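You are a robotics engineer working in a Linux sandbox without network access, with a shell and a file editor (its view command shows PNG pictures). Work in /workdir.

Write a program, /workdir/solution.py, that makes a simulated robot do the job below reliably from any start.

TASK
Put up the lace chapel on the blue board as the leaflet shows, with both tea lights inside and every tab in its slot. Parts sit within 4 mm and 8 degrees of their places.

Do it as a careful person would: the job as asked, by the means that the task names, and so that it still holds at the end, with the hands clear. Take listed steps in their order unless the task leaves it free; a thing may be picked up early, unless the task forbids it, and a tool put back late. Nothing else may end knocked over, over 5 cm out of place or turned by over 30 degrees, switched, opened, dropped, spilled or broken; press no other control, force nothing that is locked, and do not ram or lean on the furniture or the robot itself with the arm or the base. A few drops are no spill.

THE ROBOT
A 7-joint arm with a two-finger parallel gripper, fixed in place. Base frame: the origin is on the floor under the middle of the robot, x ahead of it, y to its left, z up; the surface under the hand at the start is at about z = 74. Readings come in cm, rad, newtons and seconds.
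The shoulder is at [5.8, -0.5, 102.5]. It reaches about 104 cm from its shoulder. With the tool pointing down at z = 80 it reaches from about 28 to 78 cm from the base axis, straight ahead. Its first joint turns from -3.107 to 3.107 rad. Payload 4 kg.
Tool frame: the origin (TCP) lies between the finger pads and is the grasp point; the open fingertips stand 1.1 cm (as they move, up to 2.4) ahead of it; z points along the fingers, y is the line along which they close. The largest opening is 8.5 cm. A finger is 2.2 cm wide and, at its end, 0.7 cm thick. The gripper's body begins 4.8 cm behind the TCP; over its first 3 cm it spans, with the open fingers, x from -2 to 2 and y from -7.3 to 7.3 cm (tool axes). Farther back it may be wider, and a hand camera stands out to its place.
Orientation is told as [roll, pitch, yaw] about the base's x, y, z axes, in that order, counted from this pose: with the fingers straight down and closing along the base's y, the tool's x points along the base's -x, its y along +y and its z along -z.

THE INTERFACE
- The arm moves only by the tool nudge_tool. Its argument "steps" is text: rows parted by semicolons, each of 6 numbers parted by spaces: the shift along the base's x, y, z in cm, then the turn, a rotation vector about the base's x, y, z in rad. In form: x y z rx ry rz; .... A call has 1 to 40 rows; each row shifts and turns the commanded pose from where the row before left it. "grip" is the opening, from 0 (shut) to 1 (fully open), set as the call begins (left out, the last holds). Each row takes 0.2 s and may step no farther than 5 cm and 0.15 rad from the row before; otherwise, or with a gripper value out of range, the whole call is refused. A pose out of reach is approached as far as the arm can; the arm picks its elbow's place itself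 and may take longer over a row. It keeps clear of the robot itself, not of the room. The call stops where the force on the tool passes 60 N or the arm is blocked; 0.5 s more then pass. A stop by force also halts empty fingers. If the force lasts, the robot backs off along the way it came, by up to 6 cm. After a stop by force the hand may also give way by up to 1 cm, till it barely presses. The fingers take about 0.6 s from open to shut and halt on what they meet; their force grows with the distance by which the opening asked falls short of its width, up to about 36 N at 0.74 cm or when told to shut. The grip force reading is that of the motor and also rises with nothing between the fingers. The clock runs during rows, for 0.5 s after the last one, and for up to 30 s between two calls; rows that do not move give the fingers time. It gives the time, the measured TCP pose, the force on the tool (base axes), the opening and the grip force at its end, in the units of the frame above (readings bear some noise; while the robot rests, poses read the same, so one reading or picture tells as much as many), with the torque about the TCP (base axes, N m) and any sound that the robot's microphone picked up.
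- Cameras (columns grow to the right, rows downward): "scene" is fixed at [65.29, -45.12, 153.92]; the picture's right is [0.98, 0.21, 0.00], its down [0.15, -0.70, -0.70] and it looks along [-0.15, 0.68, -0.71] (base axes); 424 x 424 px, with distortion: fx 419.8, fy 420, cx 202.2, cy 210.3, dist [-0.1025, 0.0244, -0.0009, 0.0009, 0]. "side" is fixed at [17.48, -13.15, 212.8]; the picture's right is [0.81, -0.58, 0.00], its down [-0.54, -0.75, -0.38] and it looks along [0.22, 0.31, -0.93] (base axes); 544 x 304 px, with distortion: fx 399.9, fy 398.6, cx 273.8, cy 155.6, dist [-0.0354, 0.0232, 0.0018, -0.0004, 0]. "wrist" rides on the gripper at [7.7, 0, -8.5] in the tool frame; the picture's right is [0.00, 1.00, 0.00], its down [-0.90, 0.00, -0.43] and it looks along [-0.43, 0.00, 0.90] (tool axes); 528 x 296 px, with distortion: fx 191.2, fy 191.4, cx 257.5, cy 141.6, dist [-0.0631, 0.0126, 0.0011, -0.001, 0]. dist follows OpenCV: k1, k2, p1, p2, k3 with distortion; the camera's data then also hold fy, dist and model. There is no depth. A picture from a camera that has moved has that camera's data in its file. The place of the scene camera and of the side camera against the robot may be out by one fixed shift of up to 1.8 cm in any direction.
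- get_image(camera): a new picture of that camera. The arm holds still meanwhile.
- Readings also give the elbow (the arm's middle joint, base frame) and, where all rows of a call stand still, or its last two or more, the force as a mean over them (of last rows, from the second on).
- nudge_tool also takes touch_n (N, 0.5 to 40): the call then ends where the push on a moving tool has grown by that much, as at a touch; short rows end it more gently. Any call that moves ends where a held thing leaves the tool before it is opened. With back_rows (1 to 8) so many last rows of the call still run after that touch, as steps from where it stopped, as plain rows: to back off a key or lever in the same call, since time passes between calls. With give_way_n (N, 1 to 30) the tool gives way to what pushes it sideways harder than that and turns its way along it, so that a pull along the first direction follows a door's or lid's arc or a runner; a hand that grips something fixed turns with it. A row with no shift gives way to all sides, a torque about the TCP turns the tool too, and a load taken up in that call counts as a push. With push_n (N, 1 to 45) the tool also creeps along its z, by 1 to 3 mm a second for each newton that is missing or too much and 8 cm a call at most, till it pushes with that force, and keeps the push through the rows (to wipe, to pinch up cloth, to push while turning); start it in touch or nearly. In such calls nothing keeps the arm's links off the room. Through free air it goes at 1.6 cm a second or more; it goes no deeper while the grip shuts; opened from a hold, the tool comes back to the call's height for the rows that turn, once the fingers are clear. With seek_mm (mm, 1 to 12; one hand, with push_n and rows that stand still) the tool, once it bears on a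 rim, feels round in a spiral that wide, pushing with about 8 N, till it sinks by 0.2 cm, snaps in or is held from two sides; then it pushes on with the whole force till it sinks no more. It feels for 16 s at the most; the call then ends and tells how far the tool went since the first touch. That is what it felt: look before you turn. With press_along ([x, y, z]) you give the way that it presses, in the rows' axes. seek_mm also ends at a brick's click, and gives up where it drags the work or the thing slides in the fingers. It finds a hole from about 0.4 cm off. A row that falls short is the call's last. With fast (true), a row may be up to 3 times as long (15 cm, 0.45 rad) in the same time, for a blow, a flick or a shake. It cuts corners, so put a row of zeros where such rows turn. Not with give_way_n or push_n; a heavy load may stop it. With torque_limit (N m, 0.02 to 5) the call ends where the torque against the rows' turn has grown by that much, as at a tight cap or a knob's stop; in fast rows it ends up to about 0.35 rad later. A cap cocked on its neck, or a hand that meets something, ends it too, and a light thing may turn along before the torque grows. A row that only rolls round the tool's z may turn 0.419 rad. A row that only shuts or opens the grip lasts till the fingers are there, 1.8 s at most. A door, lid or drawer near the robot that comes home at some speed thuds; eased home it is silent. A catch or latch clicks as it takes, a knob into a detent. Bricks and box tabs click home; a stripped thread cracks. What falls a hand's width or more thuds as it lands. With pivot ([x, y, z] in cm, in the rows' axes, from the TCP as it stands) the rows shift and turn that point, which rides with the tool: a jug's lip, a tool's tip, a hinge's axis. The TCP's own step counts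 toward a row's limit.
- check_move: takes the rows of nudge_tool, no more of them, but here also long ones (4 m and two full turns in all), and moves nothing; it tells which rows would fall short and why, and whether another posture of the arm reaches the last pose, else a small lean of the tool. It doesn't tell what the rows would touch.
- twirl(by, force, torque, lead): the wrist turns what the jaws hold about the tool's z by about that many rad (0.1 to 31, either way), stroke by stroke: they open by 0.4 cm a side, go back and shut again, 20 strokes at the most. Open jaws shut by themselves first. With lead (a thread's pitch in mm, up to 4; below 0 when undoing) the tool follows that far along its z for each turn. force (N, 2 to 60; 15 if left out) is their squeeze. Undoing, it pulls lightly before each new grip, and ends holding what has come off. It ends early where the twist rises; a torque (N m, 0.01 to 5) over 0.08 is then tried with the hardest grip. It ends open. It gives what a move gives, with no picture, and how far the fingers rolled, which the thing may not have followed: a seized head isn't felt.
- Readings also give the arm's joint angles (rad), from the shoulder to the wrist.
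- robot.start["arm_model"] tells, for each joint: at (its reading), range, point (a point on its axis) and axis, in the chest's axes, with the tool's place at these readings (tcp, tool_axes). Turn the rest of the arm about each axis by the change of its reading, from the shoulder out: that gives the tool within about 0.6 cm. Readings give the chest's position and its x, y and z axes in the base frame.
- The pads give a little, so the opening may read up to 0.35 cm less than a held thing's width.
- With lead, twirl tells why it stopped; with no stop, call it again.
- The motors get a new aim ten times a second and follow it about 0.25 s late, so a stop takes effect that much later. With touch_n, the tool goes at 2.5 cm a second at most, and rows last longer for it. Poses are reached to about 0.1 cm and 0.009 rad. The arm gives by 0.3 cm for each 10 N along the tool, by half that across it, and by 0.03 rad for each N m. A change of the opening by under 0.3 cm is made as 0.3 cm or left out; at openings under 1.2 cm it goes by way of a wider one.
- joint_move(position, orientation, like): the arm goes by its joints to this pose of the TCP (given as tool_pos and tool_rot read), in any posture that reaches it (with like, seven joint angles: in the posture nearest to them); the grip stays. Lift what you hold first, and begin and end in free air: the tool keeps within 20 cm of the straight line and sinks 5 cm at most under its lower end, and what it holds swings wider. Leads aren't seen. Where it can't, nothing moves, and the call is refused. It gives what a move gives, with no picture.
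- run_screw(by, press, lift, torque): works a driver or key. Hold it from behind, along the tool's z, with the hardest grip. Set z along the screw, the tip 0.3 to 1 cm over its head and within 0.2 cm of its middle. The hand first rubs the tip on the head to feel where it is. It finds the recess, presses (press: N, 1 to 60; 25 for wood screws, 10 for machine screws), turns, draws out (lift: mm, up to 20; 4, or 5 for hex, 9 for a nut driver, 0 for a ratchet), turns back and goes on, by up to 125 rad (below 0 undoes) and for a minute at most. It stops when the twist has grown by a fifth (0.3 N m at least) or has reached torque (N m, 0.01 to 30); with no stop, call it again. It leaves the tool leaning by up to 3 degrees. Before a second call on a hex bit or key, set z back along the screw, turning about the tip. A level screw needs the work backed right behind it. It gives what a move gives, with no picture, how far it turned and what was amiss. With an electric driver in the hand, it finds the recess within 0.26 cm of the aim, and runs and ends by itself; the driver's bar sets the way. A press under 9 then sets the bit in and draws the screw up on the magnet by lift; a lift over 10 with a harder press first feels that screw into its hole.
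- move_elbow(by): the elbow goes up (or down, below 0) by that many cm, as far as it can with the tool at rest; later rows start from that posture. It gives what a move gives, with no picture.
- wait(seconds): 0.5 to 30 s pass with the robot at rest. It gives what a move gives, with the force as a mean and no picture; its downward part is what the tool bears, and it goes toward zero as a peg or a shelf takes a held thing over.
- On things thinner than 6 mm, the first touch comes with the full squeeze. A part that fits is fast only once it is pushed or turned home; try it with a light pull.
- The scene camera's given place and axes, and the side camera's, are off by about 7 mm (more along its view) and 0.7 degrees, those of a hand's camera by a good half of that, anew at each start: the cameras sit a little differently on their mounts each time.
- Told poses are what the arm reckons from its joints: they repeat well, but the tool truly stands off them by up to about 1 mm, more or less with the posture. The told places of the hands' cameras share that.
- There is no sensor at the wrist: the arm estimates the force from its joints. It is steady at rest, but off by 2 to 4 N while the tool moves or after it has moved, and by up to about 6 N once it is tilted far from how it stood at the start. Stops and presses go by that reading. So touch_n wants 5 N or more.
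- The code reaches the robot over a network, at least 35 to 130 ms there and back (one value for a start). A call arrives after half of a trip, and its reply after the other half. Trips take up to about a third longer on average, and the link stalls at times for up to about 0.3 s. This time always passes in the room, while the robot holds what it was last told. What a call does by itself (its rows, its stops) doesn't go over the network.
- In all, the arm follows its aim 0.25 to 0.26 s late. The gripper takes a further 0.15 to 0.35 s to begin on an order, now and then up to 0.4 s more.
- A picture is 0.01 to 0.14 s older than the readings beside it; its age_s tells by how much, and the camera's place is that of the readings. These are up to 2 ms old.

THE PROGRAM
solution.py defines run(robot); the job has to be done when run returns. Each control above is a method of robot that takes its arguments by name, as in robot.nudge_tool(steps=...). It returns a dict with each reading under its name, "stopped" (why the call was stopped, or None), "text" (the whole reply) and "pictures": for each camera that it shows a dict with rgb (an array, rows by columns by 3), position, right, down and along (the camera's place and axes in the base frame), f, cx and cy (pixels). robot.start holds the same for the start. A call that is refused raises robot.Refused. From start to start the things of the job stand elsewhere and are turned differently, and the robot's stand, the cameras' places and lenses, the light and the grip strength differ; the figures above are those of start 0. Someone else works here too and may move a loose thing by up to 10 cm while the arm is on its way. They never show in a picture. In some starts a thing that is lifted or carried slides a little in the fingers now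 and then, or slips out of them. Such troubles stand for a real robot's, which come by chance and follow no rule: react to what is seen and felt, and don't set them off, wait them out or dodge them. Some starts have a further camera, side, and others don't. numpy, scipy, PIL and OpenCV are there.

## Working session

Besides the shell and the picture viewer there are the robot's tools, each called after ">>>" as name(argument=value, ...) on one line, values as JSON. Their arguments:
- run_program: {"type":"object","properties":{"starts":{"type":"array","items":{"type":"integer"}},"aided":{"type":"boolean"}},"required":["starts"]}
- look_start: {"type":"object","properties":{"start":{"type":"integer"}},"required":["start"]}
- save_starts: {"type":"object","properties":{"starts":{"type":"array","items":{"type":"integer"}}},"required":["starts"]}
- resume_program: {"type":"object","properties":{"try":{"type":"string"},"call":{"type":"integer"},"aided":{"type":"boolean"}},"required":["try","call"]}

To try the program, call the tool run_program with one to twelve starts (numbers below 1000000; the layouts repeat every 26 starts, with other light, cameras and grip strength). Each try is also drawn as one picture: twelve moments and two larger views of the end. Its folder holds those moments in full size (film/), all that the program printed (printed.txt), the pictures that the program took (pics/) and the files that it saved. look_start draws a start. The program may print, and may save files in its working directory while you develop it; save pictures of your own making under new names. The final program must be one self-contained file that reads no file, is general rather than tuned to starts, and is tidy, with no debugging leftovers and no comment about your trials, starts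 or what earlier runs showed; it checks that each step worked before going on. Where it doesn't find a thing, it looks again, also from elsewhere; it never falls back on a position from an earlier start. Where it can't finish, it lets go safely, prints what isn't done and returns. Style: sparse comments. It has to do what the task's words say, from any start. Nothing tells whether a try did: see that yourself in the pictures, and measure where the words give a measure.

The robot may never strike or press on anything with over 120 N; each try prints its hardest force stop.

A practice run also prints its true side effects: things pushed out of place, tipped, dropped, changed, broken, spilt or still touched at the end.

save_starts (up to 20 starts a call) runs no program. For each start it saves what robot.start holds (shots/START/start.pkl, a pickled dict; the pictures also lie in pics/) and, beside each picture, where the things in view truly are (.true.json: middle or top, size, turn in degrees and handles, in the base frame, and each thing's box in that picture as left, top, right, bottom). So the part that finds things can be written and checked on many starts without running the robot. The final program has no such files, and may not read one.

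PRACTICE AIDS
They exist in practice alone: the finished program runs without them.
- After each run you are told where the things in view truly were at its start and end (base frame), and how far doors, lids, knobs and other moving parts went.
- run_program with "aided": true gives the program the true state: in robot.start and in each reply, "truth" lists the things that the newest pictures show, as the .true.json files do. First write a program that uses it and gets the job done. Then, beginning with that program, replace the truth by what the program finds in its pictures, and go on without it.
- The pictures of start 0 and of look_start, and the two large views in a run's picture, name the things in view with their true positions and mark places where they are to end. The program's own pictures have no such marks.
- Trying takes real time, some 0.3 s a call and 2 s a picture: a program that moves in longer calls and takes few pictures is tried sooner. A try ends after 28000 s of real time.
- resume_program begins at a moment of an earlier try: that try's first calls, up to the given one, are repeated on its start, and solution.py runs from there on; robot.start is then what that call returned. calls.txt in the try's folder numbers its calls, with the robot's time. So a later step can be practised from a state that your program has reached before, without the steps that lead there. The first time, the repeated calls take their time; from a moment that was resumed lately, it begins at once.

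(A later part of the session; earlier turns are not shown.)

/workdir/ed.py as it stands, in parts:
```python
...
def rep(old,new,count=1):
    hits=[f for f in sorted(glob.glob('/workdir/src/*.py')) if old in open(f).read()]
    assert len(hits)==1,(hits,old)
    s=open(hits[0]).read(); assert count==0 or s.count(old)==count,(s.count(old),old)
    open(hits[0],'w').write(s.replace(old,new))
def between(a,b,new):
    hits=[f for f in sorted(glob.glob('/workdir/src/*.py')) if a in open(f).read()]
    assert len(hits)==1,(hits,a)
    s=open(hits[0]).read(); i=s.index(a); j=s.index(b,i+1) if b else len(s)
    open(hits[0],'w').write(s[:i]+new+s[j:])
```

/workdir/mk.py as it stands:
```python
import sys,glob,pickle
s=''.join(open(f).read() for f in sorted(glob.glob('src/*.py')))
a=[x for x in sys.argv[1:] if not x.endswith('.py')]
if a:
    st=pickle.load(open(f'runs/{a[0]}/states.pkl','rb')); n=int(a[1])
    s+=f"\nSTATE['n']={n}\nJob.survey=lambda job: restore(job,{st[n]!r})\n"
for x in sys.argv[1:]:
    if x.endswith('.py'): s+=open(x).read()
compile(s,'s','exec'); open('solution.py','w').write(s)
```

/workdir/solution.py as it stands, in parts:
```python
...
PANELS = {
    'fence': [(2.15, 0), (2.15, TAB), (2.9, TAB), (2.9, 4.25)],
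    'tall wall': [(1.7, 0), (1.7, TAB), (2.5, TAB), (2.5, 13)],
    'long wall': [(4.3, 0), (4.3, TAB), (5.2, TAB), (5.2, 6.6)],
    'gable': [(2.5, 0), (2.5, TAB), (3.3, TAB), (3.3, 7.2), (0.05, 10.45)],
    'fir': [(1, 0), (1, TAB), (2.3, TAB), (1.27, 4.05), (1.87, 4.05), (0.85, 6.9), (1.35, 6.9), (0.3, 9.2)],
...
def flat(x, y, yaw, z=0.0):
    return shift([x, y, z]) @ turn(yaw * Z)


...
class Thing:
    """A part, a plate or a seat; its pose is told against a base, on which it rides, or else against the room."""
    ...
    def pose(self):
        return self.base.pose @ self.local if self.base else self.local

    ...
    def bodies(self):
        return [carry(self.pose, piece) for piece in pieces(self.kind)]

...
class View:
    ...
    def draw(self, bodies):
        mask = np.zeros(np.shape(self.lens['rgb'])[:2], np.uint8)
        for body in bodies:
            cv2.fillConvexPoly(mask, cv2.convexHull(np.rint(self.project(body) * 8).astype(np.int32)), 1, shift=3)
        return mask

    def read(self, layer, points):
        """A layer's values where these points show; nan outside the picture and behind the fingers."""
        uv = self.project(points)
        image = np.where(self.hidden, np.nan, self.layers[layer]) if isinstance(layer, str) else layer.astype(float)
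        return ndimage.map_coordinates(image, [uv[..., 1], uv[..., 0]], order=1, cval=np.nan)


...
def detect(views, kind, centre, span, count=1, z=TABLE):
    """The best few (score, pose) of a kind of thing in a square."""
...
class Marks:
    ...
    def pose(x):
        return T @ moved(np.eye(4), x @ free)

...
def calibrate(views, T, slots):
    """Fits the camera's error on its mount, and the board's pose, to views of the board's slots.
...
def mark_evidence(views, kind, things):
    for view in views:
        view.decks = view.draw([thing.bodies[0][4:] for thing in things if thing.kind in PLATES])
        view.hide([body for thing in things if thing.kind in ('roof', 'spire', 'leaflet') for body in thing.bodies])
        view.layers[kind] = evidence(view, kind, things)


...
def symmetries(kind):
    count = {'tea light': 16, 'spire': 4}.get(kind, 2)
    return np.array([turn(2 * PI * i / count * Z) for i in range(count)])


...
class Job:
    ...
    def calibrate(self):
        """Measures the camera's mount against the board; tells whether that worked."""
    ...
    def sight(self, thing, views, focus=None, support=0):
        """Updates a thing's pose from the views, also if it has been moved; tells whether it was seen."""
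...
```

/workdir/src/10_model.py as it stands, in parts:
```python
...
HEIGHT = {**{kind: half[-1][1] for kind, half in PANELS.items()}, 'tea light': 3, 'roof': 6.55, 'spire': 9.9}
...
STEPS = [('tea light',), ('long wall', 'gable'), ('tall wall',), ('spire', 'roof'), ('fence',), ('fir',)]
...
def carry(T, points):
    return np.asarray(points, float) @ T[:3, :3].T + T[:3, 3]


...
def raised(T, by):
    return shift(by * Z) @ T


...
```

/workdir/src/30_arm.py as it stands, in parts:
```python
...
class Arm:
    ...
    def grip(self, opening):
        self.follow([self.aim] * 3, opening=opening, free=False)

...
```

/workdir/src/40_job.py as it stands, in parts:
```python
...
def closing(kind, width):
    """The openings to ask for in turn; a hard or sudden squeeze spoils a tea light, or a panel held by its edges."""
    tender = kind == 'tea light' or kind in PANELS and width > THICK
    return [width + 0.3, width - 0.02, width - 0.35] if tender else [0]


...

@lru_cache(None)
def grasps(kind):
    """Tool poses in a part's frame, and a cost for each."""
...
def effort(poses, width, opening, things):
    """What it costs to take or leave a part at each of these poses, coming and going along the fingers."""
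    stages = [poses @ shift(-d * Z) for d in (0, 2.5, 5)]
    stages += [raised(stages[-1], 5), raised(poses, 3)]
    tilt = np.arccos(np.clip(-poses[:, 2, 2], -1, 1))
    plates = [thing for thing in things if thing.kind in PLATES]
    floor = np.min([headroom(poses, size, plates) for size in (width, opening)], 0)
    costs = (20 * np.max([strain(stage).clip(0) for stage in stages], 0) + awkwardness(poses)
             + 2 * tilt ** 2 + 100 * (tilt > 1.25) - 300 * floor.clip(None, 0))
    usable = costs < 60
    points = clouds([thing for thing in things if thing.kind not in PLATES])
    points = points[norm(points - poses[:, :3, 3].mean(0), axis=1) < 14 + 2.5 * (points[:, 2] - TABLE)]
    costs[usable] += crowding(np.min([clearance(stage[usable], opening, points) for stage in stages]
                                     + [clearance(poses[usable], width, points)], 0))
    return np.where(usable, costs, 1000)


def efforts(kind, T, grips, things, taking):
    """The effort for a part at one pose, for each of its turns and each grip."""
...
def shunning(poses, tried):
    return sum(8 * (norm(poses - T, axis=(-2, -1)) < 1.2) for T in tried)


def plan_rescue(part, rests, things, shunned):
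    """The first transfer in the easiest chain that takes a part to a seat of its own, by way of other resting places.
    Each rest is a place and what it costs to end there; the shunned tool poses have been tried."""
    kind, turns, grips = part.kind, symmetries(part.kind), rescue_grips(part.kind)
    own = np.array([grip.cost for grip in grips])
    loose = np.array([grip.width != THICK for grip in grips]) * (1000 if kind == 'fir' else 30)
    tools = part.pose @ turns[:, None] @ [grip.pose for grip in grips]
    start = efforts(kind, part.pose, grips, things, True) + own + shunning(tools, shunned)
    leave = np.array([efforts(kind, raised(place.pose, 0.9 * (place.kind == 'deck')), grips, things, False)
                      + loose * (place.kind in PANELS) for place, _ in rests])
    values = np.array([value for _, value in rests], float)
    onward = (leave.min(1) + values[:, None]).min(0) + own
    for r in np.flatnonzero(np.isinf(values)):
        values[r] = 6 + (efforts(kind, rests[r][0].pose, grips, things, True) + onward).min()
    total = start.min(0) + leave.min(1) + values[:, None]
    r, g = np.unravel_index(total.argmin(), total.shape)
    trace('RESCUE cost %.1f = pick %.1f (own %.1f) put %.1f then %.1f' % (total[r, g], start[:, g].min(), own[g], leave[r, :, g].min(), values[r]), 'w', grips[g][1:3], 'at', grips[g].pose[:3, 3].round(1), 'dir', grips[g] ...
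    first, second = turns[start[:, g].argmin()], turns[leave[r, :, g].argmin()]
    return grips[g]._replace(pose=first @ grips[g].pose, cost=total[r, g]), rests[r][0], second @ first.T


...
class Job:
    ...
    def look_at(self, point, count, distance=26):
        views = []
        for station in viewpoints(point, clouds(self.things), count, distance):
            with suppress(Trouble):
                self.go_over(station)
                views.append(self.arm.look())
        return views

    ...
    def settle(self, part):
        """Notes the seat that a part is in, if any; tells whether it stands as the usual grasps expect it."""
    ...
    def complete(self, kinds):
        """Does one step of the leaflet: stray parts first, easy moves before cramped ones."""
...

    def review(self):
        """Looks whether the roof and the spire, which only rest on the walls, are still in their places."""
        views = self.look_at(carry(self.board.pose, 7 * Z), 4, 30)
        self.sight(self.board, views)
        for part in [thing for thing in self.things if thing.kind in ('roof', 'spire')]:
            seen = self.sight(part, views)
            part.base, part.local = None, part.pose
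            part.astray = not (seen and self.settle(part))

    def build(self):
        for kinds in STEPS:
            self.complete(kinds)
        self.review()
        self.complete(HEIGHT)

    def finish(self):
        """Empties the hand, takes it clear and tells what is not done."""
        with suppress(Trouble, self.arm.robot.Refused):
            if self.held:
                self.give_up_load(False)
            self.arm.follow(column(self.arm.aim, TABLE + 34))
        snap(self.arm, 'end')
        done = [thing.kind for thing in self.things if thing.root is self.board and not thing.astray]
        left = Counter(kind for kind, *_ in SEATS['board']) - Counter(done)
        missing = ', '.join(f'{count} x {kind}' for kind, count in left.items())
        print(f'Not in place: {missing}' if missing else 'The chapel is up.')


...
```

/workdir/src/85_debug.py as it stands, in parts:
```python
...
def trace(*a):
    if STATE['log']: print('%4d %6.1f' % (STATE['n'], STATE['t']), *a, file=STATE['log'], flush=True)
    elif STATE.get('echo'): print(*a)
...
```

View /workdir/v/a.png

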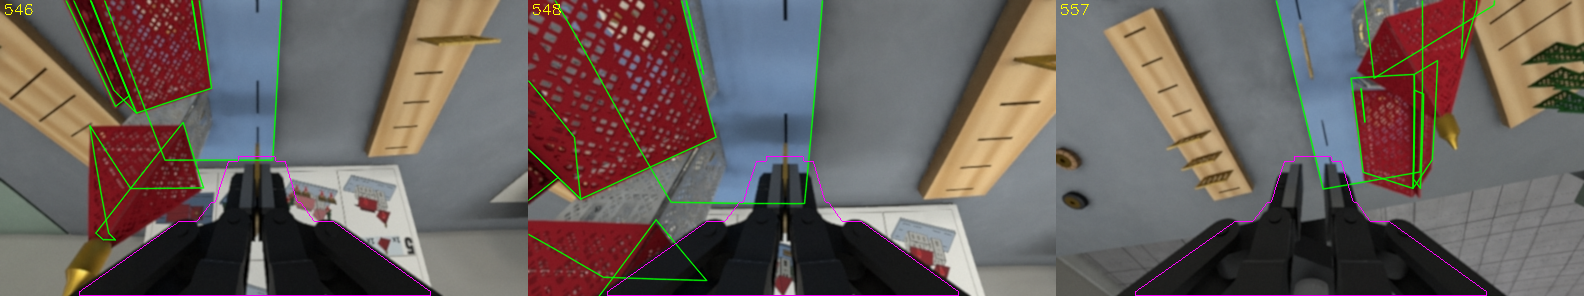

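```bash
cd /workdir && cat src/25_fallen.py; sed -n 596,618p src/40_job.py; cat ed.py; ls -d runs/04[2-7]*/pics | wc -l
```

```text
# ---------------------------------------------------------------- finding a part in any attitude

def free_seats(things, kinds):
    taken = [thing.base for thing in things]
    return [seat for plate in things for seat in plate.seats if seat.kind in kinds and seat not in taken]


def open_slots(things):
    return [seat.bodies[0] for seat in free_seats(things, PANELS)]


def evidence(view, kind, things):
    """1 where a pixel looks like a part of this kind that is not among the things, -1 where it is bare, else 0."""
    def cover(*kinds):
        return grown(view.draw([body for thing in things if thing.kind in kinds for body in
                                ([carry(thing.pose, hull('spire'))] if thing.kind == 'spire' else thing.bodies)]))

    layers, covered = view.layers, cover('leaflet', *HEIGHT)
    light = cv2.GaussianBlur(layers['light'], (0, 0), 0.7)
    warm = cv2.GaussianBlur(layers['r'] - layers['b'], (0, 0), 0.7) / (3 * light + 0.1)
    sure = ~view.fingers
    slots = grown(view.draw([slot[4:] for slot in open_slots(things)]))
    rings = view.draw([carry(seat.pose, circle(2.9, 0.2)) for plate in things for seat in plate.seats
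                       if seat.kind == 'tea light'])
    if kind == 'fence':
        blue = view.decks & cover('board') & (1 - covered)
        shown = np.select([cover('narrow rack', 'wide rack') > 0, blue > 0], [layers['gold'], ramp(warm, -0.02, 0.03)],
                          layers['yellow'] * grown(layers['gold'], 15))
        explained = cover(kind, 'leaflet', 'tea light', 'roof', 'spire') | rings
    elif kind in ('fir', 'roof', 'spire'):
        shown = layers['green' if kind == 'fir' else 'red']
        explained = cover('leaflet', *([kind] if kind == 'fir' else ['roof', 'spire']))
    else:
        if kind == 'tea light':
            tint, sign = ramp(warm, 0.17, 0.14), ramp(warm, 0.025, 0.05)
        else:
            rough = cv2.GaussianBlur(abs(light - cv2.medianBlur(light, 5)), (0, 0), 1.3) / np.sqrt(light + 0.1)
            tint = ramp(warm, 0.14, 0.1) * ramp(light, 0.45, 0.65)
            sign = 1 - grown(ramp(rough / (np.median(rough[sure]) + 1e-4), 3, 1.8))
        decks = 1 - grown(1 - view.decks)
        shown = tint * ramp(warm, -0.09, -0.05) * np.maximum.reduce([sign, ramp(light, 1.4, 1.7), decks]) * (1 - slots)
        sure, explained = sure & (cover(*PLATES) == decks), covered
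    shown = cv2.morphologyEx((shown * (1 - explained)).astype(np.float32), cv2.MORPH_CLOSE,
                             np.ones([9 if kind == 'fence' else 5] * 2))
    return cv2.GaussianBlur(sure * (shown * (1 - explained) - (1 - shown) * (1 - (covered | slots))), (0, 0), 0.6)


def mark_evidence(views, kind, things):
    for view in views:
        view.decks = view.draw([thing.bodies[0][4:] for thing in things if thing.kind in PLATES])
        view.hide([body for thing in things if thing.kind in ('roof', 'spire', 'leaflet') for body in thing.bodies])
        view.layers[kind] = evidence(view, kind, things)


def rim_marks(view, T, kind, reach):
    """Finds the outermost change of colour across each point of a silhouette where the evidence for the part ends."""
    points, tangents, across = silhouette(view, T, kind)
    spots, along, across = carry(T, points), tangents @ T[:3, :3].T, across @ T[:3, :3].T
    offsets = np.arange(-reach - 0.28, reach + 0.29, 0.04)
    *colours, found = [np.nan_to_num(profiles(view, view.layers[layer], spots, along, across, offsets, 0.25))
                       for layer in ('r', 'g', 'b', kind)]
    change = norm(ndimage.gaussian_filter1d(colours, 1.2, order=1, mode='nearest'), axis=0)
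    peaks = (change * (change == ndimage.maximum_filter1d(change, 5)))[:, 7:-7]
    peaks *= (np.maximum(found[:, :-14], found[:, 4:-10]) > 0.1) & (found[:, 14:] < -0.3)
    peaks = peaks > 0.004 + 0.5 * peaks.max(1, keepdims=True)
    seen = spots + across * offsets[-8 - peaks[:, ::-1].argmax(1), None]
    visible = (abs(found[:, len(offsets) // 2 + 7]) > 0.3) & ~view.sunk(spots)
    return Marks(view, points, tangents, seen, visible, peaks.any(1))


def overlap(views, kind, T):
    """How well a part's silhouettes coincide with the evidence near them, from 0 to 1."""
    common, either = 0, 300
    for view in views:
        bodies = Thing(kind, T).bodies
        for body in bodies:
            body[view.sunk(body), 2] = TABLE + DECK
        inside, found = view.draw(bodies), view.layers[kind]
        common += found[inside > 0].clip(0).sum()
        either += found[grown(inside, 25) > 0].clip(0).sum() - found[inside > 0].clip(None, 0).sum()
    return common / either


class Volume:
    """The views' evidence for a part, less that of earlier views, gathered on a grid of cells round a point."""

    def __init__(self, views, earlier, kind, things, centre, span):
        self.cell = max(0.25, span / 100)
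        self.origin, self.middle = np.r_[centre[:2] - span, TABLE - 1], middle(kind)
        self.points = 0.94 * (cloud(kind) - self.middle)
        shape = (np.array([2 * span, 2 * span, 24]) / self.cell).astype(int)
        grid = np.moveaxis(np.indices(shape, np.float32), 0, -1)
        grid *= self.cell
        grid += self.origin

        def mean(group, points):
            return sum(np.nan_to_num(v.read(v.layers[kind], points)) * ~v.sunk(points) / len(group) for v in group)

        self.values = piecemeal(lambda slab: mean(views, slab) - np.maximum(mean(earlier, slab), 0), grid, 3)
        self.values[(grid[..., 2] < TABLE - 0.2) | (norm(grid[:, :, :1, :2], axis=-1) < 22)] = -2
        lonely = KDTree(clouds(things)[:, :2]).query(grid[:, :, :1, :2])[0]
        self.values[(lonely > 12) & (grid[..., 2] > TABLE + 11) | (lonely > 35)] = -2

        def fill(body, margin, value):
            box = tuple(map(slice, self.index(body.min(0) - 1), self.index(body.max(0) + 1)))
            self.values[box][outside(body, grid[box]) < margin] = value

        for thing in things:
            for body in thing.bodies:
                fill(body, *((-0.2, -2) if thing.kind in PLATES else (0.02, -0.3)))
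        for slot in open_slots(things):
            fill(slot, 0.25, 0.1)

    def index(self, points):
        return np.clip(np.rint((points - self.origin) / self.cell).astype(int), 0, np.array(self.values.shape) - 1)

    def score(self, turns, middles, stride=1):
        index = self.index(self.points[::stride] @ np.swapaxes(turns, -1, -2) + middles[..., None, :])
        return self.values[index[..., 0], index[..., 1], index[..., 2]].mean(-1)

    def guesses(self, level=None):
        """Poses that suit the evidence, from random ones that are improved step by step; flat ones if at a level."""
        random = np.random.default_rng(0)
        odds = np.maximum(ndimage.uniform_filter(np.maximum(self.values, 0) ** 3, 9), 1e-12).ravel()
        cells = np.unravel_index(random.choice(len(odds), 40000, p=odds / odds.sum()), self.values.shape)
        middles, turns = self.origin + self.cell * np.transpose(cells), Rotation.random(40000, random).as_matrix()
        stride, free = len(self.points) // 50 + 1, np.isin(ANY, LEVEL if level else ANY)
        if level:
            middles[:, 2] = level + THICK / 2
            turns = Rotation.from_rotvec(random.uniform(-PI, PI, (40000, 1)) * Z).as_matrix() @ turn(PI / 2 * X)[:3, :3]
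        for keep, rounds, size in ((3000, 30, 0.7), (600, 100, 0.4), (150, 200, 0.2)):
            scores = piecemeal(lambda i: self.score(turns[i], middles[i], stride), np.arange(len(turns)), 3000)
            best = np.argsort(-scores)[:keep]
            turns, middles, stride = turns[best], middles[best], stride if keep > 150 else 1
            scores = self.score(turns, middles, stride)
            for _ in range(rounds):
                step = size * free * random.normal(size=(keep, 6)) * random.random((keep, 6)) ** 2
                tried = Rotation.from_rotvec(step[:, 3:] * 0.6).as_matrix() @ turns, middles + 2 * step[:, :3]
                new = self.score(*tried, stride)
                up = new > scores
                turns[up], middles[up], scores[up] = tried[0][up], tried[1][up], new[up]
        return [shift(spot) @ turn(Rotation.from_matrix(R).as_rotvec()) @ shift(-self.middle)
                for spot, R in zip(middles, turns)]


def apart(kind, A, B):
    """How far a part's corners lie apart in two poses, whichever way round it is."""
    return min(norm(carry(A, hull(kind)) - carry(T, hull(kind)), axis=1).max() for T in B @ symmetries(kind))


def oddness(kind, T, things):
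    """Above 0 for a pose in which a part would float or be sunk into a plate."""
    points = carry(T, cloud(kind))
    sunk = np.zeros(len(points), bool)
    for plate in [thing for thing in things if thing.kind in PLATES]:
        sunk |= (abs(carry(inv(plate.pose), points)) < np.r_[PLATES[plate.kind], DECK] - 0.4).all(1)
        for seat in [seat for seat in plate.seats if seat.kind in PANELS]:
            sunk &= (abs(carry(inv(seat.pose), points))[:, :2] > [PANELS[seat.kind][0][0] + 0.35, 0.5]).any(1)
    support = min(points[:, 2].min() - TABLE, KDTree(clouds(things)).query(points)[0].min())
    return min(1.5, 0.05 * sunk.sum()) + 0.5 * (support > 1.5)


def find_fallen(views, earlier, kind, things, centre, span=18, hints=()):
    """A score, over 1 for a clear sighting, and the likeliest pose of a part that is not among the things.
    What already showed in the earlier views is something else."""
    mark_evidence(views, kind, things)
    volume = Volume(views, earlier, kind, things, centre, span)
    pivot = shift(np.concatenate(pieces(kind)).max(0) * Z / 2)
    seats = free_seats(things, [kind])

    def fitted(T):
        T, count, _, share = refine(views, kind, T, reaches=(0.8, 0.5, 0.3, 0.2, 0.15), prior=0.3, free=ANY)
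        score = share * min(1, count / 80) + overlap(views, kind, T)
        if kind == 'tea light':
            score *= 0.8 + 0.4 * np.mean([np.nan_to_num(view.read('yellow', carry(T, [2.4 * Z]))) for view in views])
        score += max([0.25 if apart(kind, T, seat.pose) < 0.5 else 0.14 * in_slot(seat, T) for seat in seats], default=0)
        score -= oddness(kind, T, things) + overlap(earlier, kind, T)
        trace('   fit %.2f' % score, count, round(share, 2), T[:3, 3].round(1), T[:3, 2].round(2), 'old %.2f' % overlap(earlier, kind, T))
        return score, T

    def best(poses, count):
        guesses = []
        for T in sorted(poses, key=lambda T: oddness(kind, T, things) - overlap(views, kind, T)):
            if len(guesses) < count and all(apart(kind, T, other) > 0.8 for other in guesses):
                guesses.append(T)
        first = max(map(fitted, guesses), key=itemgetter(0))
        turned = [first[1] @ pivot @ turn(quarters * PI / 2 * Y) @ inv(pivot) for quarters in range(4)]
        return max([first, *map(fitted, turned)], key=itemgetter(0))

    found = [best([*volume.guesses(), *hints, *[raised(seat.pose, 0.9) for seat in seats]], 6)]
    likely = [seat.pose for seat in seats if overlap(views, kind, seat.pose) > 0.2]
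    found += map(fitted, likely)
    if kind in PANELS:
        found += [fitted(raised(T, PANELS[kind][0][0] * abs(tilt)) @ turn(tilt * Y))
                  for T in likely for tilt in np.array([-1, -0.5, 0.5, 1]) / max(2, PANELS[kind][0][0])]
        found.append(best(volume.guesses(TABLE) + volume.guesses(TABLE + DECK), 3))
    return max(found, key=itemgetter(0))


def grounded(kind, T, things):
    """A measured pose, set right where the part nearly stands in a slot or lies on the table and the decks."""
    if kind in PANELS and abs(T[2, 1]) < 0.7:
        for seat in free_seats(things, [kind]):
            if in_slot(seat, T):
                twist, error = seat_error(seat, T)
                return seat.pose @ moved(twist, error * [1, 0, 1, 0, 1, 0])
        return T
    if kind == 'tea light' and abs(T[2, 2]) < 0.98:
        T = T @ turn(np.arctan2(T[2, 1], T[2, 0]) * Z)
    points = np.r_[dotted(outline(kind), 0.1)[0], cloud(kind)] if kind in PANELS else cloud(kind)
    points, pivot = carry(T, points) - (kind in PANELS) * THICK / 2 * Z, carry(T, middle(kind))
    decks = [outside(thing.bodies[0][4:, :2], points[:, :2]) < 0 for thing in things if thing.kind in PLATES]
    room = np.minimum(points[:, 2] - TABLE - DECK * np.any(decks, 0), 0.35)
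    lever = np.c_[np.ones(len(points)), np.cross(points - pivot, Z)[:, :2] * (kind in PANELS)]
    fit = linprog(X, np.r_[-lever, lever], np.r_[room, np.full(len(room), 0.35)], bounds=(-1, 1))
    if not fit.success or room.min() == 0.35:
        return T
    return shift(pivot + fit.x[0] * Z) @ turn(np.r_[fit.x[1:], 0] * (kind in PANELS)) @ shift(-pivot) @ T


def seat_error(seat, T):
    """The turn in which a part at this pose sits in a seat, and how far it is off, in the seat's axes."""
    local = inv(seat.pose) @ T
    twist = min(symmetries(seat.kind), key=lambda U: norm(gap(U, local)[3:]))
    return twist, gap(twist, local) * [1, 1, 1, 1, 1, seat.kind != 'tea light']


def in_slot(seat, T):
    """Whether a panel at this pose stands in a slot, be it only with one corner."""
    return seat.kind in PANELS and (abs(seat_error(seat, T)[1]) < [1.6, 0.3, 1.1, 0.12, 0.55, 0.1]).all()
    def seize(self, part, grip, way):
        """Shuts the fingers on a part at the end of the way, and lifts it."""
        arm = self.arm
        arm.follow(way[:1])
        part.astray = True
        blocked = arm.follow(way[1:], touch=8) and away(way[-1], arm.pose) > 0.3
        scooped, openings = not np.allclose(grip.onset, np.eye(4)), closing(part.kind, grip.width)
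        for opening in [] if blocked else openings:
            arm.grip(opening)
        if not blocked and scooped:
            trace('jam', arm.opening, arm.force)
            way = [shift(gap(way[-1] @ inv(grip.pose), part.pose)[:3] + 1.5 * Z) @ way[-1]]
            arm.follow(way, pace=0.6, free=False)
        trace('gripped', arm.opening, gap(way[-1], arm.pose).round(3), arm.force, 'q', arm.angles)
        least = max(openings[-1] + 0.1, 0.7 * grip.width - 0.1)
        if not least < arm.opening < 1.08 * grip.width + 0.15:
            arm.grip(grip.opening)
            arm.follow(way[:1], pace=1.5)
            raise Trouble(f'the fingers did not get the {part.kind}')
        if part.kind in ('roof', 'spire') and not grip.run:
            self.sight(part, [arm.look()])
        slack = gap(np.eye(4), inv(arm.pose) @ part.pose @ grip.pose @ grip.onset) * (not scooped)
        self.hold = moved(np.eye(4), slack * (1 if part.kind == 'spire' else [1, 0, 1, 0, 1, 0])) @ inv(grip.pose)
import glob
def rep(old,new,count=1):
    hits=[f for f in sorted(glob.glob('/workdir/src/*.py')) if old in open(f).read()]
    assert len(hits)==1,(hits,old)
    s=open(hits[0]).read(); assert count==0 or s.count(old)==count,(s.count(old),old)
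    open(hits[0],'w').write(s.replace(old,new))
def between(a,b,new):
    hits=[f for f in sorted(glob.glob('/workdir/src/*.py')) if a in open(f).read()]
    assert len(hits)==1,(hits,a)
    s=open(hits[0]).read(); i=s.index(a); j=s.index(b,i+1) if b else len(s)
    open(hits[0],'w').write(s[:i]+new+s[j:])
33
```

```bash
cd /workdir && cat fq.py | head -50; cat fv.py; cat fm.py
```

```text
import glob, json, numpy as np
from PIL import Image
from multiprocessing import Pool
from solution import *
END={
544:"46.0 -10.3 -6|39.8 -15.9 51.0 -17.1 57.4 -17.7 33.5 -15.3 39.2 -9.4 36.9 -6.5 39.9 -4.1 42.2 -7.1 33.2 -4.5 59.9 -6.2 59.4 -12.2 49.9 -11.5 50.6 -4.4 55.7 -8.5 44.7 -7.3",
545:"60.0 23.2 -125|58.1 31.3 61.7 36.5 51.7 22.2 48.0 16.8 68.4 25.6 64.6 24.9 63.9 28.7 67.7 29.4 71.3 31.6 56.8 9.0 51.9 12.4 63.0 16.3 57.1 20.4 63.1 22.9 56.9 13.9",
546:"55.4 22.1 -136|59.7 35.0 47.1 22.7 42.4 18.3 55.1 30.5 60.3 23.0 60.4 26.8 64.2 26.7 64.1 22.9 68.1 28.2 49.6 8.9 45.4 13.2 57.0 14.8 52.0 20.0 50.5 13.6 58.5 21.3",
547:"48.0 -20.2 -104.5|45.0 -7.0 43.4 -13.2 40.6 -24.0 39.0 -30.2 51.7 -16.9 49.8 -13.6 53.0 -11.6 55.0 -14.9 49.9 -34.6 44.1 -33.0 55.7 -8.3 46.2 -23.7 53.2 -25.5 48.4 -30.0 51.1 -19.3",
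548:"61.2 10.6 -123|59.1 18.7 62.5 24.0 53.0 9.3 49.5 3.9 65.8 12.5 65.0 16.3 68.7 17.1 69.5 13.3 58.5 -3.7 53.5 -0.4 72.3 19.4 58.4 7.7 64.5 3.8 58.5 1.2 64.4 10.4",
549:"49.2 28.7 -65|38.5 37.0 41.2 31.2 45.9 21.0 48.6 15.3 50.1 33.6 46.4 34.9 47.8 38.4 51.3 37.2 47.7 42.8 54.4 16.3 59.8 18.8 50.1 24.8 56.7 27.8 55.6 21.3 51.0 31.4",
550:"49.7 -22.7 177|55.6 -16.8 44.5 -16.2 38.1 -15.8 62.0 -17.1 53.7 -25.6 56.5 -23.1 59.0 -26.0 56.2 -28.5 62.8 -27.9 36.0 -27.4 36.3 -21.4 45.4 -28.8 45.8 -21.6 40.0 -24.9 51.1 -25.6",
551:"47.4 28.0 -40|34.2 31.1 47.7 19.6 39.2 26.9 52.6 15.5 42.3 32.5 41.9 36.3 46.0 32.9 45.8 36.6 61.2 23.5 57.3 19.0 40.1 40.1 49.8 24.9 54.5 30.4 56.4 24.1 48.0 31.2",
552:"45.1 25.7 134|57.9 21.5 53.5 26.0 45.6 34.0 41.2 38.6 46.0 20.8 49.7 20.7 49.8 16.9 45.9 17.0 31.8 31.4 51.3 13.0 36.1 35.6 37.9 24.0 43.0 29.0 36.6 30.4 44.3 22.6",
553:"45.7 26.4 -40|32.5 29.2 37.5 25.1 51.0 14.0 46.1 18.0 44.3 31.2 40.5 30.8 40.2 34.6 44.0 34.9 38.3 38.3 55.7 17.5 59.6 22.1 48.2 23.3 52.8 28.9 54.8 22.6 46.3 29.5",
554:"39.3 -24.0 -105|34.7 -17.0 36.4 -10.8 30.1 -34.0 31.8 -27.8 41.1 -17.5 43.0 -20.7 44.5 -15.6 46.3 -18.8 41.1 -38.3 47.1 -12.3 35.3 -36.8 44.4 -29.4 37.5 -27.5 39.5 -33.8 42.4 -23.2",
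555:"43.3 -23.8 176|49.4 -18.0 38.2 -17.3 31.7 -16.8 55.8 -18.5 47.2 -26.8 50.1 -24.4 52.6 -27.3 49.7 -29.8 29.6 -28.4 56.4 -29.2 30.0 -22.4 39.0 -30.0 39.5 -22.8 44.8 -26.8 33.8 -26.0"}
def load(p):
    d=json.load(open(p[:-4]+'.json')); d['rgb']=np.array(Image.open(p).convert('RGB')); return d
def one(n):
    b,p=END[n].split('|'); b=np.array(b.split(),float); p=np.array(p.split(),float).reshape(-1,2)
    B=Thing('board',flat(b[0],b[1],np.radians(b[2]),TABLE))
    slots=[s for s in B.seats if s.kind in PANELS]
    S=np.array([s.pose[:2,3] for s in slots]); D=norm(p[:,None]-S,axis=-1)
    out=f'{n} panels {len(set(D.argmin(1)))} max {10*D.min(1).max():.1f}mm'
    ps=sorted(glob.glob(f'runs/042_start{n}/pics/*_wrist.png'),key=lambda p:int(p.split('/')[-1].split('_')[0]))
    ps=ps[-open(f'runs/042_start{n}/calls.txt').read().count('get_image'):]
    share,mount,B.local=calibrate([View(load(q),0,np.eye(4)) for q in ps[6:14]],B.pose,slots)
    V=[View(load(q),1.3,mount) for q in ps[-4:]]
    tops=[s for s in B.seats if s.kind in('roof','spire')]
    for s in tops:
        for v in V: v.hide([carry(o.pose,hull(o.kind)) for o in tops if o is not s])
        f=refine(V,s.kind,s.pose,free=ANY); e=gap(s.pose@shift(middle(s.kind)),f.pose@shift(middle(s.kind)))
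        out+=f' | {s.kind} {10*norm(e[:3]):.1f}mm {np.degrees(norm(e[3:])):.1f}deg ({f.share:.2f})'
    tiles=[]
    for s in [s for s in B.seats if s.kind=='tea light']:
        best=None
        for q in ps[22:]:
            d=json.load(open(q[:-4]+'.json')); r=np.array(d['position'])-s.pose[:3,3]
            if norm(r[:2])>0.5*r[2]: continue
            v=View(load(q),1.3,mount)
            if np.nan_to_num(v.read('pale',carry(s.pose,circle(1.25,1.8,8)))).mean()<0.6: continue
            f=refine([v],'tea light',s.pose,reaches=(0.5,0.25))
            if f.count>=24: best=(q,f,v)
        if best:
            out+=f" | light {10*away(s.pose,best[1].pose):.1f}mm @{best[0].split('/')[-1][:3]}"
            c=np.rint(best[2].project(carry(s.pose,[0,0,1.]))).astype(int)
            tiles.append(cv2.resize(np.pad(best[2].lens['rgb'],((40,40),(40,40),(0,0)))[c[1]:c[1]+80,c[0]:c[0]+80],(160,160),interpolation=cv2.INTER_CUBIC))
        else: out+=' | light ?'; tiles.append(np.zeros((160,160,3),np.uint8))
    return out,np.hstack(tiles)
import sys, glob, numpy as np
from PIL import Image, ImageDraw
runs = sorted(glob.glob(sys.argv[1]))[int(sys.argv[2]):int(sys.argv[3])]
W,H=400,224
im = Image.new('RGB',(4*W,len(runs)*H))
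for j,r in enumerate(runs):
    ps = sorted(glob.glob(r+'/pics/*_wrist.png'), key=lambda p:int(p.split('/')[-1].split('_')[0]))[-4:]
    for i,p in enumerate(ps):
        a = Image.open(p).convert('RGB').crop((64,0,464,224))
        ImageDraw.Draw(a).text((3,3), r[-3:], fill='yellow')
        im.paste(a,(i*W,j*H))
im.save(sys.argv[4])
import sys, glob, re, json, numpy as np
from PIL import Image, ImageDraw
tiles=[]
for r in sorted(glob.glob(sys.argv[1])):
    L=[l.split() for l in open(r+'/calls.txt')]
    L=[l for l in L if l[3]!='move_elbow']
    s=''.join({'nudge_tool':'n','get_image':'I','joint_move':'J'}[l[3]] for l in L)
    ps = sorted(glob.glob(r+'/pics/*_wrist.png'), key=lambda p:int(p.split('/')[-1].split('_')[0]))
    ps = ps[-s.count('I'):]
    for m in list(re.finditer(r'(nI){6,}',s))[1:]:
        k=s[:m.start()].count('I')
        a=Image.open(ps[k]).convert('RGB').crop((64,0,464,224))
        ImageDraw.Draw(a).text((3,3), r[-3:]+' '+L[m.start()][1], fill='yellow')
        tiles.append(a)
im=Image.new('RGB',(1600,224*((len(tiles)+3)//4)))
for i,a in enumerate(tiles): im.paste(a,(400*(i%4),224*(i//4)))
im.save('v/a.png')
```

```bash
cd /workdir && cat > rv.py <<'E'
import glob, json, numpy as np, sys
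from PIL import Image
from multiprocessing import Pool
from solution import *
def load(p):
    d=json.load(open(p[:-4]+'.json')); d['rgb']=np.array(Image.open(p).convert('RGB')); return d
def presence(views, part):
    found = np.concatenate([view.layers[part.kind][(view.draw(part.bodies[1:]) > 0)] for view in views])
    return found.sum() / (abs(found).sum() + 30), int(abs(found).sum())
def one(r):
    ps=sorted(glob.glob(r+'/pics/*_wrist.png'),key=lambda p:int(p.split('/')[-1].split('_')[0]))
    ps=ps[-open(r+'/calls.txt').read().count('get_image'):]
    V0=[View(load(q),0,np.eye(4)) for q in ps[:7]]
    T=detect(V0,'board',(40,0),85)[0][1]
    V1=[View(load(q),0,np.eye(4)) for q in ps[7:14]]
    T=detect(V1,'board',T[:2,3],12)[0][1]
    B=Thing('board',T); slots=[s for s in B.seats if s.kind in PANELS]
    share,mount,B.local=max([calibrate(V1,U,slots) for U in T@symmetries('board')],key=itemgetter(0))
    k=1 if '/047' in r else 0
    V=[View(load(q),1.3,mount) for q in ps[len(ps)-4-k:len(ps)-k]]
    things=[B]+[Thing(s.kind,np.eye(4),s) for s in B.seats]
    job=Job.__new__(Job); job.things=things; job.held=None; job.sight(B,V)
    out=r[-12:]
    for kind in ('fence','fir'):
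        mark_evidence(V,kind,[t for t in things if t.kind!=kind])
        out+=' | '+' '.join('%.2f/%d'%presence(V,t) for t in things if t.kind==kind)
        out+=' ghost %.2f/%d'%presence(V,Thing(kind,B.pose@flat(*((-13,-2.5) if kind=='fence' else (-13.4,-1)),0,.6)))
    return out
with Pool(6) as p:
    for o in p.imap(one,sorted(glob.glob('runs/04[237]_*'))): print(o)
E
OMP_NUM_THREADS=1 timeout 560 python3 rv.py
```

```text
042_start544 | 0.83/522 0.86/639 0.89/1064 0.86/740 ghost -0.95/532 | 0.56/1014 0.22/169 0.77/1175 ghost -0.96/803
042_start545 | 0.85/1138 0.85/1216 0.89/1337 0.91/1438 ghost -0.98/1238 | 0.63/631 0.22/630 0.52/1451 ghost -0.89/1534
042_start546 | 0.87/1292 0.85/1470 0.91/1466 0.86/1541 ghost -0.98/1288 | 0.51/409 0.69/1751 0.54/2203 ghost -0.98/1314
042_start547 | 0.91/1033 0.85/740 0.89/915 0.80/1002 ghost -0.98/1321 | 0.59/1511 -0.01/67 -0.17/235 ghost -0.98/1552
042_start548 | 0.86/1003 0.88/1417 0.91/1373 0.88/1357 ghost -0.98/1567 | 0.18/114 0.49/1135 0.60/1491 ghost -0.98/1742
042_start549 | 0.93/1499 0.91/1334 0.87/991 0.88/1009 ghost -0.98/1364 | 0.37/528 0.13/267 0.36/820 ghost -0.98/1301
042_start550 | 0.94/953 0.90/1222 0.89/1257 0.91/1294 ghost -0.97/883 | -0.07/2 0.54/838 0.52/1310 ghost -0.96/781
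042_start551 | 0.89/971 0.85/787 0.78/612 0.61/572 ghost -0.97/885 | 0.54/1311 0.32/189 0.10/531 ghost -0.80/787
042_start552 | 0.91/889 0.88/1536 0.94/1805 0.89/1387 ghost -0.98/1249 | 0.44/701 0.50/1794 0.44/1327 ghost -0.97/1132
042_start553 | 0.89/1025 0.79/632 0.85/759 0.89/740 ghost -0.97/1422 | 0.41/872 0.67/999 0.38/742 ghost -0.98/1746
042_start554 | 0.91/1161 0.91/1314 0.89/1389 0.90/944 ghost -0.97/1146 | 0.63/784 -0.45/206 0.40/527 ghost -0.96/1223
042_start555 | 0.74/306 0.90/1168 0.87/807 0.86/707 ghost -0.90/264 | 0.89/256 0.64/1379 0.41/971 ghost -0.61/46
043_start556 | 0.81/674 0.88/668 0.88/721 0.91/939 ghost -0.97/891 | 0.73/731 0.75/1665 0.75/2129 ghost -0.92/1094
043_start557 | 0.83/483 0.91/750 0.91/840 0.76/469 ghost -0.91/306 | 0.66/1314 0.63/1164 0.61/575 ghost -0.89/231
043_start558 | 0.94/1610 0.92/1467 0.91/1461 0.93/1355 ghost -0.94/1869 | 0.77/1417 -0.70/121 0.38/543 ghost -0.80/2516
043_start559 | 0.85/1151 0.92/1286 0.82/778 0.88/781 ghost -0.97/1091 | 0.78/1160 0.49/1155 0.43/1037 ghost -0.97/860
043_start560 | 0.89/859 0.89/983 0.87/1040 0.84/387 ghost -0.97/941 | 0.53/1105 0.37/407 0.47/556 ghost -0.94/1130
043_start561 | 0.82/329 0.81/276 0.91/611 0.49/97 ghost -0.95/599 | 0.54/1239 -0.31/93 0.27/126 ghost -0.98/1307
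043_start562 | 0.83/624 0.75/465 0.89/809 0.93/1016 ghost -0.97/1033 | 0.46/900 0.41/109 0.13/339 ghost -0.98/1522
043_start563 | -0.62/49 -0.83/141 -0.70/119 -0.88/254 ghost -0.92/343 | -0.81/129 -0.96/637 -0.95/586 ghost -0.94/470
043_start564 | 0.90/968 0.79/997 0.86/973 0.83/736 ghost -0.94/1456 | 0.51/272 0.55/705 0.31/766 ghost -0.99/2023
043_start565 | 0.90/1119 0.94/973 0.93/1195 0.87/607 ghost -0.98/1405 | 0.66/1326 0.14/118 0.27/324 ghost -0.95/1782
043_start566 | 0.89/860 0.85/732 0.86/815 0.82/437 ghost -0.97/1069 | 0.48/1151 0.38/211 0.34/329 ghost -0.98/1571
043_start567 | 0.87/1098 0.88/1125 0.87/1209 0.85/1302 ghost -0.98/1333 | 0.83/869 0.69/1552 0.58/1595 ghost -0.98/1845
047_start537 | 0.89/1401 0.89/1352 0.88/1357 0.89/1146 ghost -0.98/1775 | 0.34/362 0.22/125 0.27/483 ghost -0.99/1997
047_start539 | 0.83/750 0.82/650 0.84/522 0.78/482 ghost -0.98/1255 | 0.62/1659 0.65/649 0.45/778 ghost -0.98/1818
047_start546 | 0.32/312 0.82/713 0.91/1554 0.94/2029 ghost -0.94/475 | 0.00/0 0.47/1470 -0.98/2150 ghost -0.96/648
047_start564 | 0.86/948 0.85/933 0.86/974 0.85/737 ghost -0.93/1458 | 0.53/288 0.56/704 0.30/749 ghost -0.99/2038
```

```bash
cd /workdir && cat > e6.py <<'E'
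from ed import *
between('    def review(self):','    def finish(self):','''    def review(self):
        """Looks whether the parts that a knock could shift are still in their places; tells whether all are."""
        views = self.look_at(carry(self.board.pose, 7 * Z), 7, 30)
        self.sight(self.board, views)
        for kind in ('fence', 'fir'):
            mark_evidence(views, kind, [thing for thing in self.things if thing.kind != kind])
        for part in self.things:
            if part.kind in ('roof', 'spire'):
                seen = self.sight(part, views)
                part.base, part.local = None, part.pose
                part.astray = not (seen and self.settle(part))
            elif part.kind in ('fence', 'fir'):
                part.astray = absent(views, part)
        return not any(thing.astray for thing in self.things)

    def build(self):
        for kinds in STEPS:
            self.complete(kinds)
        repairs = 0
        while not self.review() and repairs < 3:
            self.complete(HEIGHT)
            repairs += 1

''')
rep('''class Volume:''','''def absent(views, part):
    """Whether the views show bare ground where a panel should stand."""
    found = np.concatenate([[0]] + [view.layers[part.kind][view.draw(part.bodies[1:]) > 0] for view in views])
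    trace('presence', part.kind, '%.2f' % (found.sum() / (abs(found).sum() + 200)), int(abs(found).sum()))
    return found.sum() < -0.6 * (abs(found).sum() + 200)


class Volume:''')
rep('''    stages += [raised(stages[-1], 5), raised(poses, 3)]''','''    stages += [raised(stages[-1], 5), raised(poses, 1.4), raised(poses, 3)]''')
rep('''    start = efforts(kind, part.pose, grips, things, True) + own + shunning(tools, shunned)
''','''    prying = np.array([scooping(grip) for grip in grips]) * 30 * (abs(part.pose[2, 1]) < 0.15)
    start = efforts(kind, part.pose, grips, things, True) + own + prying + shunning(tools, shunned)
''')
rep('''@lru_cache(None)
def rescue_grips(kind):''','''def scooping(grip):
    return not np.allclose(grip.onset, np.eye(4))


@lru_cache(None)
def rescue_grips(kind):''')
rep("not np.allclose(grip.onset, np.eye(4)), closing(","scooping(grip), closing(")
E
python3 e6.py && python3 mk.py && python3 -c "import solution"
```

```text
(no output)
```

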